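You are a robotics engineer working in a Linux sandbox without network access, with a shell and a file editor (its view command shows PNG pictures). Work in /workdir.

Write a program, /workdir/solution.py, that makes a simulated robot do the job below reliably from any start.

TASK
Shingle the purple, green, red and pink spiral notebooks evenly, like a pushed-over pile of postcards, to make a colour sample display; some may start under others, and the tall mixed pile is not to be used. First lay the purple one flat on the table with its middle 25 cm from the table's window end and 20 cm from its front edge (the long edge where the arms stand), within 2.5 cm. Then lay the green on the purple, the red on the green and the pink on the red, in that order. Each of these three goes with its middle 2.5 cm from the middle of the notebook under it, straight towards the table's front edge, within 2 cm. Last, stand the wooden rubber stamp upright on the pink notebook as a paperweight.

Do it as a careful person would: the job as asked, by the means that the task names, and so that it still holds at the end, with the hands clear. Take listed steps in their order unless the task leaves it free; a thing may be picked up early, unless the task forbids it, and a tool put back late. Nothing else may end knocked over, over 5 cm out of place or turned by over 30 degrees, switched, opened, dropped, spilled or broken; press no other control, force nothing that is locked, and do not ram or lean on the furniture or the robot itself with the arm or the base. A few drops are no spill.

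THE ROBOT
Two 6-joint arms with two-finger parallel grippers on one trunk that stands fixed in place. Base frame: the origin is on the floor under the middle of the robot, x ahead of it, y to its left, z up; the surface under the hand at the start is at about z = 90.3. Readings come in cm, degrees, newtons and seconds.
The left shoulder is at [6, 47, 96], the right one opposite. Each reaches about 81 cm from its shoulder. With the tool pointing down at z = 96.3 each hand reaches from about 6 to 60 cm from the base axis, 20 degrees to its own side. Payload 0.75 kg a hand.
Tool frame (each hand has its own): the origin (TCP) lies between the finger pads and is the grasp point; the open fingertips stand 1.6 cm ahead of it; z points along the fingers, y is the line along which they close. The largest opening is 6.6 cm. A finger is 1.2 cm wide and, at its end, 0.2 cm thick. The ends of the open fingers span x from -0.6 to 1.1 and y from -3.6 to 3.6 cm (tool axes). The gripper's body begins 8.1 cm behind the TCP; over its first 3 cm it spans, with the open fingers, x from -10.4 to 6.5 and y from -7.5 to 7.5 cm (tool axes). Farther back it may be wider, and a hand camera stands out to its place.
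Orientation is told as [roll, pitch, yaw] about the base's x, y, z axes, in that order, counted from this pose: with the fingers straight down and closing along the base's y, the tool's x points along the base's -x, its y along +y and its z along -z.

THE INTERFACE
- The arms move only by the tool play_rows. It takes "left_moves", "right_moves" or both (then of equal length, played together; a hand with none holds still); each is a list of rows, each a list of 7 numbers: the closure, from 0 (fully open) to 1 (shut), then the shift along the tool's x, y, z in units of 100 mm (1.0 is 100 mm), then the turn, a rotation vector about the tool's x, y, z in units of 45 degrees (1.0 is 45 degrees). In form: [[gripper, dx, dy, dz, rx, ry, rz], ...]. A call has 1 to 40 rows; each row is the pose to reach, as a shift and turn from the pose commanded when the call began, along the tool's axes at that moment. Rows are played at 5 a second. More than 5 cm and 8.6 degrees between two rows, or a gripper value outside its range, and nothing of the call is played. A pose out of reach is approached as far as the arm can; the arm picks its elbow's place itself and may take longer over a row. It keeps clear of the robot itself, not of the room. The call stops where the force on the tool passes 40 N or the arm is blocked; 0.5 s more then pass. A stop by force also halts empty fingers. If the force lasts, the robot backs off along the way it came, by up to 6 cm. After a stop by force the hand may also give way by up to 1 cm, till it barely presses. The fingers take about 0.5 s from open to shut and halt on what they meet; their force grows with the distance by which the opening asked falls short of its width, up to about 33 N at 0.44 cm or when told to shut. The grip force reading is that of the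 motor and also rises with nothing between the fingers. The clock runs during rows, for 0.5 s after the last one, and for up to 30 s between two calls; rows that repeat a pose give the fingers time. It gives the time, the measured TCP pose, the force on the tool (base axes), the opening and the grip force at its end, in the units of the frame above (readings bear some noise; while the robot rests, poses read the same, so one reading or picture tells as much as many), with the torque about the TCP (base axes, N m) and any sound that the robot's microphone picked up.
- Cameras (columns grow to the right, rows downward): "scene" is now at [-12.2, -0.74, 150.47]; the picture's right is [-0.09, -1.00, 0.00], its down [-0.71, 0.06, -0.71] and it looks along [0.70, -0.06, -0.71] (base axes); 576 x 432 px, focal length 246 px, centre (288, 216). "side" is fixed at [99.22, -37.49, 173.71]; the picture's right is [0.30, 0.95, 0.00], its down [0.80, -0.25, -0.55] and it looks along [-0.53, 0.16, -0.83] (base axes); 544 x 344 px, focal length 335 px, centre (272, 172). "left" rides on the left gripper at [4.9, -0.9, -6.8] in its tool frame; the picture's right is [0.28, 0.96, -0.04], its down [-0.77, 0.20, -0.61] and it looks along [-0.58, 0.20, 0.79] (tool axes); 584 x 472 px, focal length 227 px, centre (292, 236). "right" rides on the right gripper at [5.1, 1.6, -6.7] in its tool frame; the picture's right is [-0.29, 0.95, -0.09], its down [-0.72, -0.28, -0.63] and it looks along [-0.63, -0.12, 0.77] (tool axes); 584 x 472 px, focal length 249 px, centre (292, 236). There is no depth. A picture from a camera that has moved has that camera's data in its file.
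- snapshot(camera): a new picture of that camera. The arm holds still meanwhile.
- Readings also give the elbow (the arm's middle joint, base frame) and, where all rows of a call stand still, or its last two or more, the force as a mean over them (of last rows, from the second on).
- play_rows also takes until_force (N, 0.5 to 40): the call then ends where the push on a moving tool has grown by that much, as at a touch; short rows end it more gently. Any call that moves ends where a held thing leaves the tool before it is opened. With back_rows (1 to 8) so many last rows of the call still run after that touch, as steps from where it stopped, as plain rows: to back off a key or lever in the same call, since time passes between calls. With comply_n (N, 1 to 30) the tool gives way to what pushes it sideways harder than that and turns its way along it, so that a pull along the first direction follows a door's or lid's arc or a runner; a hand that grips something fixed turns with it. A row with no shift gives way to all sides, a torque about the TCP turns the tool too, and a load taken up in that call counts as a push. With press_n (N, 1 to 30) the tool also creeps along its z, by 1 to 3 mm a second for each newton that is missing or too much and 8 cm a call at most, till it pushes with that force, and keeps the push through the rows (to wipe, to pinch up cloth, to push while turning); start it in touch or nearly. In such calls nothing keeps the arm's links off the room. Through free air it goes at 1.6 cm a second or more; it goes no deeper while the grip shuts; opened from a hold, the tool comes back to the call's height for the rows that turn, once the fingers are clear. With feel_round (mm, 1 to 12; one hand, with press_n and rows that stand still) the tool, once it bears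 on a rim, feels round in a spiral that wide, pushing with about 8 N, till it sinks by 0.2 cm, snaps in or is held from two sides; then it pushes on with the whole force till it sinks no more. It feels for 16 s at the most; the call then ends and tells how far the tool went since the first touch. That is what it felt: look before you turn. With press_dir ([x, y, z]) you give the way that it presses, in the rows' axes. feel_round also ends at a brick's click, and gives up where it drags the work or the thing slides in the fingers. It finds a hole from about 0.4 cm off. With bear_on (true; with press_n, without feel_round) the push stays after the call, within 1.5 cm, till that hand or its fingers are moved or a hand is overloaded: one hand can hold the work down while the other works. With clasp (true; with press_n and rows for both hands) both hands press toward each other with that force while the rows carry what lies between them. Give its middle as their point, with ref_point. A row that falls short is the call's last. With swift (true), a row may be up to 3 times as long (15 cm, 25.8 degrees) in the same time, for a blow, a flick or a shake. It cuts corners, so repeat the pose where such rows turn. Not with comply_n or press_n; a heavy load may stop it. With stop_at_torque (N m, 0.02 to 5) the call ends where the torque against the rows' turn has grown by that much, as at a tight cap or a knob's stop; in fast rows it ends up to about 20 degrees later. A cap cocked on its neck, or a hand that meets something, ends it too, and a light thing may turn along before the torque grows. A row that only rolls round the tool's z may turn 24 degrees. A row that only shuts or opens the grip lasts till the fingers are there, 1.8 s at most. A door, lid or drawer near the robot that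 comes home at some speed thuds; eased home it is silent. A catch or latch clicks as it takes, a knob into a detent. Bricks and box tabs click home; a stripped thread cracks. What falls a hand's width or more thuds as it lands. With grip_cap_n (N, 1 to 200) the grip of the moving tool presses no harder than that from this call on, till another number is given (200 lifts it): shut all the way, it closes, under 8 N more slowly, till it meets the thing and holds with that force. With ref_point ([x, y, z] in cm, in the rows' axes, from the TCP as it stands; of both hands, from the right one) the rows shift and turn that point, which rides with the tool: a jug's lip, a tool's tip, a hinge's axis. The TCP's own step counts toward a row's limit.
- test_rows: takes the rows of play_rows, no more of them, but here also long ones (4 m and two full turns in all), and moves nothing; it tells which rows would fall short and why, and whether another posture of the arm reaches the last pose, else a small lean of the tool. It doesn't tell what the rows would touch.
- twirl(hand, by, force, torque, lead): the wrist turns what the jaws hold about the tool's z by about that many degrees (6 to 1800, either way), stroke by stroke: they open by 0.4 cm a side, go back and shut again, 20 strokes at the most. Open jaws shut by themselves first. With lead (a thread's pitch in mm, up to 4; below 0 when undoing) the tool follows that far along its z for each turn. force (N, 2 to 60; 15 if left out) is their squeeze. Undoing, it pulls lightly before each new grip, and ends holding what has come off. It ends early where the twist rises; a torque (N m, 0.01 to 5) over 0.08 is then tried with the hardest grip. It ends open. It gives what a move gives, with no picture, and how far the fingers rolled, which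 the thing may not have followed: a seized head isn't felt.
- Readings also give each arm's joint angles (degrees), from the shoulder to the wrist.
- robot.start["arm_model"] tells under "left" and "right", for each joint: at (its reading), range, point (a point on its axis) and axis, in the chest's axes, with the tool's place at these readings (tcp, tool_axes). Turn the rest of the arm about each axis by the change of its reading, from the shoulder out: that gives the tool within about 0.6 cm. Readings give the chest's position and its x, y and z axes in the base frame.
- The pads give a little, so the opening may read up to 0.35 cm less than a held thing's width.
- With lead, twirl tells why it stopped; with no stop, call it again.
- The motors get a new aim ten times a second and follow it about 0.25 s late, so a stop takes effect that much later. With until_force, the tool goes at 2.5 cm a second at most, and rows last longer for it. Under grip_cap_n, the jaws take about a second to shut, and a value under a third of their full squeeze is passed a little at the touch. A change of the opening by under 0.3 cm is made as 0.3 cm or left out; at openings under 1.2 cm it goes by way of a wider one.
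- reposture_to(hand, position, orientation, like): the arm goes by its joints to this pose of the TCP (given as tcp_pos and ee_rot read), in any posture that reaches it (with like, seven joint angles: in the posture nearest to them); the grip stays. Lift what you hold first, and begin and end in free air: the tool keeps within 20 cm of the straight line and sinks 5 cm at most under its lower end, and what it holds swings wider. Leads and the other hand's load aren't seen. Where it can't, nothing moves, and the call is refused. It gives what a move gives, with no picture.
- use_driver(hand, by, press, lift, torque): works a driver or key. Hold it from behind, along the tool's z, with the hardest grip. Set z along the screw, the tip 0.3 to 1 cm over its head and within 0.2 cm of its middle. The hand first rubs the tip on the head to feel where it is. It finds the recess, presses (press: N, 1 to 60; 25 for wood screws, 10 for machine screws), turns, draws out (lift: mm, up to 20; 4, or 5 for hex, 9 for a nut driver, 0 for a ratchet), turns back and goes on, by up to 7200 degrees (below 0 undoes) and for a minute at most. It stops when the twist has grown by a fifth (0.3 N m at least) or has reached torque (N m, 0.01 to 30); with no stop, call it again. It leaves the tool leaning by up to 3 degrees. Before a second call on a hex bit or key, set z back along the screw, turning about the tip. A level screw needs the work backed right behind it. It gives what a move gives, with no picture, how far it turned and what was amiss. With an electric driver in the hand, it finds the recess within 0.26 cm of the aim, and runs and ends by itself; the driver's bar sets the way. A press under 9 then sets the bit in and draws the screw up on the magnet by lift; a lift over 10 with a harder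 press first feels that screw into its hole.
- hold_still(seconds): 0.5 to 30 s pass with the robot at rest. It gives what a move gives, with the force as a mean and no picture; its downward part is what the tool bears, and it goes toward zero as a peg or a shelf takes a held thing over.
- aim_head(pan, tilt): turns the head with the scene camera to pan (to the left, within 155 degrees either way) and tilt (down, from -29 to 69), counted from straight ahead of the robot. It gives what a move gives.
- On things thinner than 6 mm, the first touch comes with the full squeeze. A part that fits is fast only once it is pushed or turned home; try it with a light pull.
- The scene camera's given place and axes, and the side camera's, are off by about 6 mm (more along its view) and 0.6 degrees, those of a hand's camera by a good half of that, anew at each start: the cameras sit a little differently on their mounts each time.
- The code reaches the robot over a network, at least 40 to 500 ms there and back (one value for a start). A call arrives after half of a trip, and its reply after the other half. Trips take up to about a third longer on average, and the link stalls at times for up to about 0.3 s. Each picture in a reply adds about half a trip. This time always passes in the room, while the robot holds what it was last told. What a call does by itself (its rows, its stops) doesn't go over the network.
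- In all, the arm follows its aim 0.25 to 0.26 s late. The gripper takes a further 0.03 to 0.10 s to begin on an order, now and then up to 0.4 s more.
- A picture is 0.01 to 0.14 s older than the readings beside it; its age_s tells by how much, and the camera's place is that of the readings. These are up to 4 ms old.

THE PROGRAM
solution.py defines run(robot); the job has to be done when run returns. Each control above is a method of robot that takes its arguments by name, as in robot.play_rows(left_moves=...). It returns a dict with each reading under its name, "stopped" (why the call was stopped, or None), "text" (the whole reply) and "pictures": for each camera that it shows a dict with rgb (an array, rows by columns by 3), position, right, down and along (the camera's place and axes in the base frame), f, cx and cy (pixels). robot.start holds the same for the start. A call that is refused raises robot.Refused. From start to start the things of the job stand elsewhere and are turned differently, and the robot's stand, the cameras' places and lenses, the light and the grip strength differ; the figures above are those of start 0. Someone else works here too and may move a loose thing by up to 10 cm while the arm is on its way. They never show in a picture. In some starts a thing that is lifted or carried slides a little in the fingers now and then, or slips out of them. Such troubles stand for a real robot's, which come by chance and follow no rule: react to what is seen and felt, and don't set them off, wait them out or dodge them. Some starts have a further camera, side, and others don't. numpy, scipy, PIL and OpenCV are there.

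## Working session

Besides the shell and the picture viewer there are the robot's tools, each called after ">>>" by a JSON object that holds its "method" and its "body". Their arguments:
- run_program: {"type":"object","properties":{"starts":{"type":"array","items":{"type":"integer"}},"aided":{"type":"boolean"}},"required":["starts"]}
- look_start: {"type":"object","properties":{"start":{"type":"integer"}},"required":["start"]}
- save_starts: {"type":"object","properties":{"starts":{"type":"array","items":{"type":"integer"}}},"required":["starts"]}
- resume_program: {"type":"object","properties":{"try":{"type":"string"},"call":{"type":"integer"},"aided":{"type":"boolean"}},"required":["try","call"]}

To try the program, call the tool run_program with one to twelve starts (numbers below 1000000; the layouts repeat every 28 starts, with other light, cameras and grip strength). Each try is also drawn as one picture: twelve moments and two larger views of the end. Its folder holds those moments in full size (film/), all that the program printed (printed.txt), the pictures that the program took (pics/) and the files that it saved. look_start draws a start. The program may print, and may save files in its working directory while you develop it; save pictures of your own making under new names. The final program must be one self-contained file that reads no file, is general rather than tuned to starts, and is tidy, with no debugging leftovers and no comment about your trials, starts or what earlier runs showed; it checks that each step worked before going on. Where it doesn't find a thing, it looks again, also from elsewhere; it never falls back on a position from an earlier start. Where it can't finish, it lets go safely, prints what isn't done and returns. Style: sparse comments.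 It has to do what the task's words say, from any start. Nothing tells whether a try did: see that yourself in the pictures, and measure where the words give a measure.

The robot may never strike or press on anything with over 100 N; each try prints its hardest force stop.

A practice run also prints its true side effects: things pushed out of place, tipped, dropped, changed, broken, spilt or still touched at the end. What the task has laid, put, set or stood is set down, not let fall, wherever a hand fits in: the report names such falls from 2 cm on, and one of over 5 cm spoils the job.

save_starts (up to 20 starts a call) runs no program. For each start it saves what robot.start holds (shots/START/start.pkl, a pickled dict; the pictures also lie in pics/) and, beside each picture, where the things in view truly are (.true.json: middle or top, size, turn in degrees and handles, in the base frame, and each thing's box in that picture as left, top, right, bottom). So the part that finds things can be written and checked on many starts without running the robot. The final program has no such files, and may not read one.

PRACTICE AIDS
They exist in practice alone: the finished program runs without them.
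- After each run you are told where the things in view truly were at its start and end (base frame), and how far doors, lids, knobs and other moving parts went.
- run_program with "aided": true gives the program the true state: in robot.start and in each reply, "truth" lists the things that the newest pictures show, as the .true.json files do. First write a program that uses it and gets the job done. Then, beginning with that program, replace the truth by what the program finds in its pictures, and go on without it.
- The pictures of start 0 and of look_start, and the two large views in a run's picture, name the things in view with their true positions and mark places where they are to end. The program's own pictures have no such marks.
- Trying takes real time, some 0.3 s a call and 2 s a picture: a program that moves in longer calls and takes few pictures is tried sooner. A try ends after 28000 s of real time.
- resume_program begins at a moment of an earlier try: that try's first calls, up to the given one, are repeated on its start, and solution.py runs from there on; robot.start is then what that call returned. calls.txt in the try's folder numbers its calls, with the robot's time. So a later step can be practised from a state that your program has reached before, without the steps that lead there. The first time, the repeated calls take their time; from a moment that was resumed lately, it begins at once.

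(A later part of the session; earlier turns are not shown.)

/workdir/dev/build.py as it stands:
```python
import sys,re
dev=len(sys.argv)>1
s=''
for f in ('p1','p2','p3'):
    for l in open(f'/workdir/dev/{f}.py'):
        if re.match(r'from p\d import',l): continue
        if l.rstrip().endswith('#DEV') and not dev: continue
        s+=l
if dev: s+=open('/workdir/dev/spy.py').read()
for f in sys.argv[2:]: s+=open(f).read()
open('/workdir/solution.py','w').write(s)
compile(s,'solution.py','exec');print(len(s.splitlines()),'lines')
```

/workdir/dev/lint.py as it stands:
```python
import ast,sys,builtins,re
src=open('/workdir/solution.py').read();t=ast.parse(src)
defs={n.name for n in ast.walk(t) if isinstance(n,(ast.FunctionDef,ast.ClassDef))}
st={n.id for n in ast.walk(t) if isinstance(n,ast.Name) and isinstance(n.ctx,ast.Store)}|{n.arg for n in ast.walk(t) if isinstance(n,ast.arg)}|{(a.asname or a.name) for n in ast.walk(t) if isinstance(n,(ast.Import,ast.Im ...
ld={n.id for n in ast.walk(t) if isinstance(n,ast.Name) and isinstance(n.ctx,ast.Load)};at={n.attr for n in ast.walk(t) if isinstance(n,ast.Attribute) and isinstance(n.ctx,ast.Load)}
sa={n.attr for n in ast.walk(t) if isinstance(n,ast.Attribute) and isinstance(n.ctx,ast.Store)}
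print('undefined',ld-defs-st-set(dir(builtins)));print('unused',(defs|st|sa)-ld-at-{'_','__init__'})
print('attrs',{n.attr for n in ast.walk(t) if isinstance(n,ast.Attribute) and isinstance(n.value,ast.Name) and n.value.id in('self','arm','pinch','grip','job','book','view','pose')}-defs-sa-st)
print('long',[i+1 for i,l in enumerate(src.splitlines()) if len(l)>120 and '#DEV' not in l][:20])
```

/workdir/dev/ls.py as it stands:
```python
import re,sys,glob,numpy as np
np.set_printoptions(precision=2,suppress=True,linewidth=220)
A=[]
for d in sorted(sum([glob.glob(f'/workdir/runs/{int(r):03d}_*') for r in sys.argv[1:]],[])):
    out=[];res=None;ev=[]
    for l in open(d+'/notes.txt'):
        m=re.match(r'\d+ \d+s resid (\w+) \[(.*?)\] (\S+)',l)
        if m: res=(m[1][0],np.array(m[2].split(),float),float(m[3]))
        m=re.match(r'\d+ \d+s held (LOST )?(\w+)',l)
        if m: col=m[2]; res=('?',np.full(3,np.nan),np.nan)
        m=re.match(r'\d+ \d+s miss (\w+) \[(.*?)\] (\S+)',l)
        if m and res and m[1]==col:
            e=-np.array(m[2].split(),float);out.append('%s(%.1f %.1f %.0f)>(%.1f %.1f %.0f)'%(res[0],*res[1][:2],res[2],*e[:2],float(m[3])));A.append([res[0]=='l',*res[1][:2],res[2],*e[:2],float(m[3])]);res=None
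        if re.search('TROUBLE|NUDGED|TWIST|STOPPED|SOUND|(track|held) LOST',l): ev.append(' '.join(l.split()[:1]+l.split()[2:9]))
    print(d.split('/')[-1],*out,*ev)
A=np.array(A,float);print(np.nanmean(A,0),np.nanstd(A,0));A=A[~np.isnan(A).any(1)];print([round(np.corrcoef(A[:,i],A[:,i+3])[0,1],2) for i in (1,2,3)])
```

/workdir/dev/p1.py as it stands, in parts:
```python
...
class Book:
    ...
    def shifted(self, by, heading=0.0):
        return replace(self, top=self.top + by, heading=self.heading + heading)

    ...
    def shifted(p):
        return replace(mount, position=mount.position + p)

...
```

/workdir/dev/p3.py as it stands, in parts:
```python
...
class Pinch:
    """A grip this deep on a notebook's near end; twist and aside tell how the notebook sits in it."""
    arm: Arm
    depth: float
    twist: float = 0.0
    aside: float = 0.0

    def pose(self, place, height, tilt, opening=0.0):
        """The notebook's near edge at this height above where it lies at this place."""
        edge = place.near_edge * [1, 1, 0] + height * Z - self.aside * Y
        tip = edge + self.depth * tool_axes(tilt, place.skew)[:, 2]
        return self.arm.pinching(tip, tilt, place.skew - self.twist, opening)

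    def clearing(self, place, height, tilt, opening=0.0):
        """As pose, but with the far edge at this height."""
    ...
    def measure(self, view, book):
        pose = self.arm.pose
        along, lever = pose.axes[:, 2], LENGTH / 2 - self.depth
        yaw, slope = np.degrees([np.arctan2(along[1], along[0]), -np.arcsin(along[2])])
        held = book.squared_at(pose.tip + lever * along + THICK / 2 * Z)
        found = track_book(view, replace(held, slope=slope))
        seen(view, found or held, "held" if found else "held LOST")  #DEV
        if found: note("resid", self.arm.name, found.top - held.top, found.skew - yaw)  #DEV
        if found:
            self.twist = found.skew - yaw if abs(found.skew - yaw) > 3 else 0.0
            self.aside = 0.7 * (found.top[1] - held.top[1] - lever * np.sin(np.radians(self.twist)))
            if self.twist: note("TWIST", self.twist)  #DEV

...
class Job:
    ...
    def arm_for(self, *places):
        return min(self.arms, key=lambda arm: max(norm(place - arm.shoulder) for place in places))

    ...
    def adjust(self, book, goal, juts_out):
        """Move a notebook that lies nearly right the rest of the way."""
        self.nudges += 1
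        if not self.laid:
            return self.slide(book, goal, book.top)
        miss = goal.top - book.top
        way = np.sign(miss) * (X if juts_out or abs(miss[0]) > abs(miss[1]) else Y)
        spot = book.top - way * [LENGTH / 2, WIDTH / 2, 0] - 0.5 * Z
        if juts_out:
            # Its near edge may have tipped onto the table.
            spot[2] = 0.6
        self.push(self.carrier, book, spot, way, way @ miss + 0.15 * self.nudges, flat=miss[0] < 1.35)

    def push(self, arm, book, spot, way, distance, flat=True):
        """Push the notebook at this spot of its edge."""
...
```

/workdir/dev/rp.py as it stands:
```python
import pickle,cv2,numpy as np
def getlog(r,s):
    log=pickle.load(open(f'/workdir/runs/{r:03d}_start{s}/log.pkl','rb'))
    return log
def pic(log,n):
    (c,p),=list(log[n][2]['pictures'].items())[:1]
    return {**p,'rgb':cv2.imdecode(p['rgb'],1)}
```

```bash
cd /workdir/dev; python3 ls.py 26; python3 fin.py 26; for s in 505 506; do echo == $s; grep -E "miss|resid|locate (purple|green)|down|held" ../runs/026_start$s/notes.txt | cut -c1-170 | sed -n 3,16p; done; python3 t30.py 15 16 17 23 26 | grep -E "per start|locate"
```

```text
026_start505 r(0.6 -0.2 1)>(0.4 -0.4 2) r(0.4 -0.1 1)>(0.7 -0.7 2) r(0.1 0.2 1)>(0.1 -0.1 4) r(-0.1 -0.1 0)>(0.2 -0.1 4)
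026_start506 r(0.6 0.4 0)>(0.7 -0.1 0) r(0.3 0.4 1)>(0.7 0.1 2) r(-0.1 -0.4 0)>(0.2 -0.1 -0) r(0.0 -0.3 2)>(-0.1 0.0 1)
026_start511 l(-0.1 -0.1 -1)>(-0.1 0.1 -2) l(-0.0 -0.1 -0)>(-0.1 -0.2 -2) l(0.4 -0.1 1)>(-0.1 0.3 -1) l(0.0 0.0 -1)>(-0.5 0.2 -2) 207 NUDGED left tip [ 6.11 -24.32 0.46]
026_start512 r(0.1 -0.1 -0)>(-0.1 -0.2 1) r(0.2 -0.0 -0)>(-0.0 0.0 1) r(-0.0 0.2 1)>(-0.2 -0.0 2) r(0.5 0.1 -0)>(0.2 -0.0 0)
[ 0.25  0.17 -0.02  0.4   0.13 -0.08  0.74] [0.43 0.24 0.2  0.65 0.33 0.23 1.82]
[np.float64(0.61), np.float64(0.2), np.float64(0.69)]
26 505 (0.6 -0.6 y1 t0) (0.8 -0.6 y2 t0) (-0.0 -0.2 y2 t0) (0.1 0.3 y3 t0) stamp [ 1.3 -0.1  4.3] 0
26 506 (0.2 0.2 y0 t0) (0.9 0.1 y1 t0) (0.1 -0.1 y-1 t0) (-0.1 0.4 y1 t0) stamp [ 1.6 -0.7  4.3] 0
26 511 (0.0 -0.2 y-2 t0) (0.1 -0.1 y-2 t0) (-0.1 0.3 y-2 t0) (0.4 0.5 y-4 t0) stamp [ 2.3 -0.4  4.3] 0
26 512 (-0.1 -0.1 y1 t0) (0.0 -0.1 y0 t0) (-0.1 0.0 y1 t0) (0.1 0.3 y-1 t0) stamp [ 2.  -0.8  4.4] 0
[0.18, -0.0, 0.24] [0.31, 0.32, 1.89]
== 505
23 31s locate purple [  8.91 -38.35   1.6 ] 0.67 [1. 1. 1. 1. 1. 1. 1. 1.] err [0.02 0.19 0.1 ] 0.37
34 48s locate purple [  5.79 -38.63   1.6 ] 0.18 [1. 1. 1. 1. 1. 1. 1. 1.] err [0.01 0.21 0.1 ] 0.87
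46 65s locate purple [  2.72 -38.74   1.6 ] 0.07 [1. 1. 1. 1. 1. 1. 1. 1.] err [0.05 0.12 0.1 ] 0.77
56 81s held purple [  3.74 -25.49   5.56] 1.07 [1.   1.   0.95 1.   1.   1.   1.   1.  ] err [ 0.47 -0.02 -0.24] 0.77
56 81s resid right [ 0.57 -0.21  0.  ] 0.68
64 90s down right tip [ 15.02 -24.83   5.68] F [0.6 2.8 5.3] open 0.68
69 100s locate purple [ 20.43 -25.44   0.8 ] 1.76 [1. 1. 1. 1. 1. 1. 1. 1.] err [-0.05  0.14  0.1 ] 0.45
69 100s locate green [  4.39 -38.77   0.8 ] -0.04 [1. 1. 1. 1. 1. 1. 1. 1.] err [0.11 0.13 0.1 ] 0.66
69 100s miss purple [-0.43  0.44  0.  ] 1.76
79 115s locate purple [ 20.43 -25.45   0.8 ] 1.52 [1. 1. 1. 1. 1. 1. 1. 1.] err [-0.05  0.13  0.1 ] 0.21
79 115s locate green [  2.65 -39.09   0.8 ] 0.08 [1. 1. 1. 1. 1. 1. 1. 1.] err [0.08 0.16 0.1 ] 0.78
79 115s miss purple [-0.43  0.45  0.  ] 1.52
89 131s held green [  3.61 -25.88   5.45] 0.89 [1.   1.   0.75 1.   1.   1.   0.75 1.  ] err [ 0.25 -0.01 -0.05] 0.59
89 131s resid right [ 0.4 -0.1  0. ] 1.04
== 506
18 27s locate purple [  9.69 -39.16   1.6 ] 0.12 [1. 1. 1. 1. 1. 1. 1. 1.] err [ 0.21 -0.66  0.  ] -0.0
28 43s locate purple [  7.01 -39.5    1.6 ] -0.22 [1. 1. 1. 1. 1. 1. 1. 1.] err [ 0.21 -0.61  0.  ] 0.66
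38 58s locate purple [  4.47 -39.97   1.6 ] 0.17 [1. 1. 1. 1. 1. 1. 1. 1.] err [ 0.16 -0.68  0.  ] 0.05
49 74s locate purple [  2.28 -40.29   1.6 ] -0.04 [1. 1. 1. 1. 1. 1. 1. 1.] err [ 0.06 -0.73  0.  ] -0.16
62 93s held purple [  4.21 -24.82   5.03] 0.98 [1.  1.  0.8 1.  1.  1.  1.  1. ] err [ 0.35 -0.42 -0.07] -0.14
62 93s resid right [0.55 0.36 0.  ] 0.17
71 103s down right tip [ 14.97 -25.46   5.59] F [2.  3.1 5.5] open 0.7
76 113s locate purple [ 20.68 -25.11   0.8 ] 0.33 [1. 1. 1. 1. 1. 1. 1. 1.] err [ 0.49 -0.32  0.  ] 0.21
76 113s locate green [  4.68 -39.69   0.8 ] 0.35 [1. 1. 1. 1. 1. 1. 1. 1.] err [ 0.17 -0.61  0.  ] 0.23
76 113s miss purple [-0.68  0.11  0.  ] 0.33
87 130s locate purple [ 20.67 -25.11   0.8 ] 0.58 [1. 1. 1. 1. 1. 1. 1. 1.] err [ 0.48 -0.32  0.  ] 0.45
87 130s locate green [  2.17 -39.86   0.8 ] 0.2 [1. 1. 1. 1. 1. 1. 1. 1.] err [ 0.06 -0.7   0.  ] 0.08
87 130s miss purple [-0.67  0.11  0.  ] 0.58
98 147s held green [  3.82 -24.41   5.19] 2.21 [1.   1.   0.75 1.   1.   1.   0.8  1.  ] err [ 0.48 -0.5  -0.21] 0.09
per start mean [-0.05  0.03  0.08 -0.01  0.04  0.11] [0.12 0.24 0.23 0.14 0.24 0.23]
locate green 177 lost 0 [-0.06  0.07  0.08 -0.08  0.06  0.06] [0.14 0.08 0.41 0.14 0.09 0.38] min share [0.88 1.  ]
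locate pink 95 lost 0 [ 0.05 -0.3  -0.07  0.09 -0.3  -0.13] [0.11 0.12 0.52 0.11 0.11 0.39] min share [0.6  0.99]
locate purple 169 lost 0 [0.01 0.06 0.06 0.01 0.06 0.08] [0.1  0.16 0.42 0.11 0.16 0.35] min share [0.84 0.88]
locate red 190 lost 0 [ 0.02  0.03 -0.09  0.02  0.04 -0.06] [0.09 0.11 0.49 0.1  0.11 0.46] min share [0.68 0.78]
```

```bash
cd /workdir/dev; for r in 13 14 15 16 17 23 26; do echo -n "$r: "; grep -ho "let_down(goal[^)]*)" ../runs/0${r}_*/solution.py | sort -u | tr '\n' ' '; python3 ls.py $r | tail -2 | tr '\n' ' '; echo; done; python3 ls.py 13 14 15 16 17 23 26 | grep -oE "[lr]\([^)]*\)>\([^)]*\)" | awk -F'[( ]' '{if ($2>0.65||$2<-0.25) print}' | tr '\n' ' '
```

```text
13: let_down(goal.shifted(-0.25 * X) [0.   0.32 0.15 0.55 0.16 0.16 0.85] [0.   0.23 0.25 1.06 0.35 0.37 1.41] [np.float64(0.23), np.float64(0.81), np.float64(0.55)] 
14: let_down(goal.shifted(-0.3 * X) [ 0.16  0.22  0.18  0.48 -0.1   0.16  1.8 ] [0.37 0.31 0.37 1.56 0.57 0.4  1.94] [np.float64(-0.16), np.float64(0.52), np.float64(0.13)] 
15: let_down(goal.shifted(-0.3 * X) [ 0.2   0.43  0.02  0.46  0.39 -0.11  0.59] [0.4  0.3  0.16 1.17 0.33 0.29 2.07] [np.float64(0.43), np.float64(0.37), np.float64(0.22)] 
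16: let_down(goal.shifted(-0.45 * X) [ 0.    0.36  0.04  0.33  0.31 -0.05  2.48] [0.   0.23 0.23 1.13 1.09 1.24 1.49] [np.float64(0.01), np.float64(0.25), np.float64(0.22)] 
17: let_down(goal.shifted(-0.45 * X) [ 0.27  0.38  0.   -0.24  0.08 -0.06 -0.18] [0.44 0.24 0.2  0.69 0.94 1.69 2.16] [np.float64(-0.03), np.float64(0.56), np.float64(-0.02)] 
23: let_down(goal.shifted(-0.45 * X) [ 0.17  0.25  0.01  0.14 -0.2  -0.13  1.66] [0.37 0.22 0.15 0.79 0.27 0.11 1.67] [np.float64(0.55), np.float64(0.16), np.float64(0.55)] 
26: let_down(goal.shifted(-0.2 * X) [ 0.25  0.17 -0.02  0.4   0.13 -0.08  0.74] [0.43 0.24 0.2  0.65 0.33 0.23 1.82] [np.float64(0.61), np.float64(0.2), np.float64(0.69)] 
r(0.8 -0.2 -0)>(0.1 -0.1 2) r(0.7 0.6 0)>(0.2 1.0 -1) r(-0.5 0.6 2)>(0.2 0.2 5) r(-0.5 0.7 1)>(-0.0 0.5 3) l(1.4 0.1 2)>(1.0 0.2 -2) r(0.8 0.3 -1)>(0.2 0.1 3) r(0.7 -0.1 3)>(0.6 -0.5 3) r(0.8 -0.1 -0)>(-0.2 -0.1 3) r(0.7 -0.2 -2)>(0.2 -0.1 1) r(0.7 0.1 -0)>(1.6 1.9 -0) l(0.7 0.2 1)>(-1.1 0.5 -3) r(0.7 -0.2 -1)>(-1.0 -1.9 0) r(0.7 -0.2 -1)>(0.1 -0.2 1) 
```

```bash
cd /workdir/dev; python3 - <<'E'
s=open('p3.py').read()
def r(a,b):
    global s
    assert s.count(a)==1,a
    s=s.replace(a,b)
r('twist and aside tell how','twist and offset tell how')
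r('    aside: float = 0.0\n','    offset: tuple = (0.0, 0.0, 0.0)\n')
r('edge = place.near_edge * [1, 1, 0] + height * Z - self.aside * Y','edge = (place.near_edge - self.offset) * [1, 1, 0] + height * Z')
r('self.aside = 0.7 * (found.top[1] - held.top[1] - lever * np.sin(np.radians(self.twist)))','self.offset = tuple(0.7 * (found.top - held.top - lever * np.sin(np.radians(self.twist)) * Y))')
r('goal.shifted(-0.2 * X)','goal.shifted(-0.1 * X)')
r('''        self.push(self.carrier, book, spot,''','''        arm = self.carrier or self.arm_for(book.top)
        self.push(arm, book, spot,''')
open('p3.py','w').write(s)
E
python3 build.py; python3 lint.py
```

```text
1142 lines
undefined set()
unused {'run'}
attrs set()
long []
```

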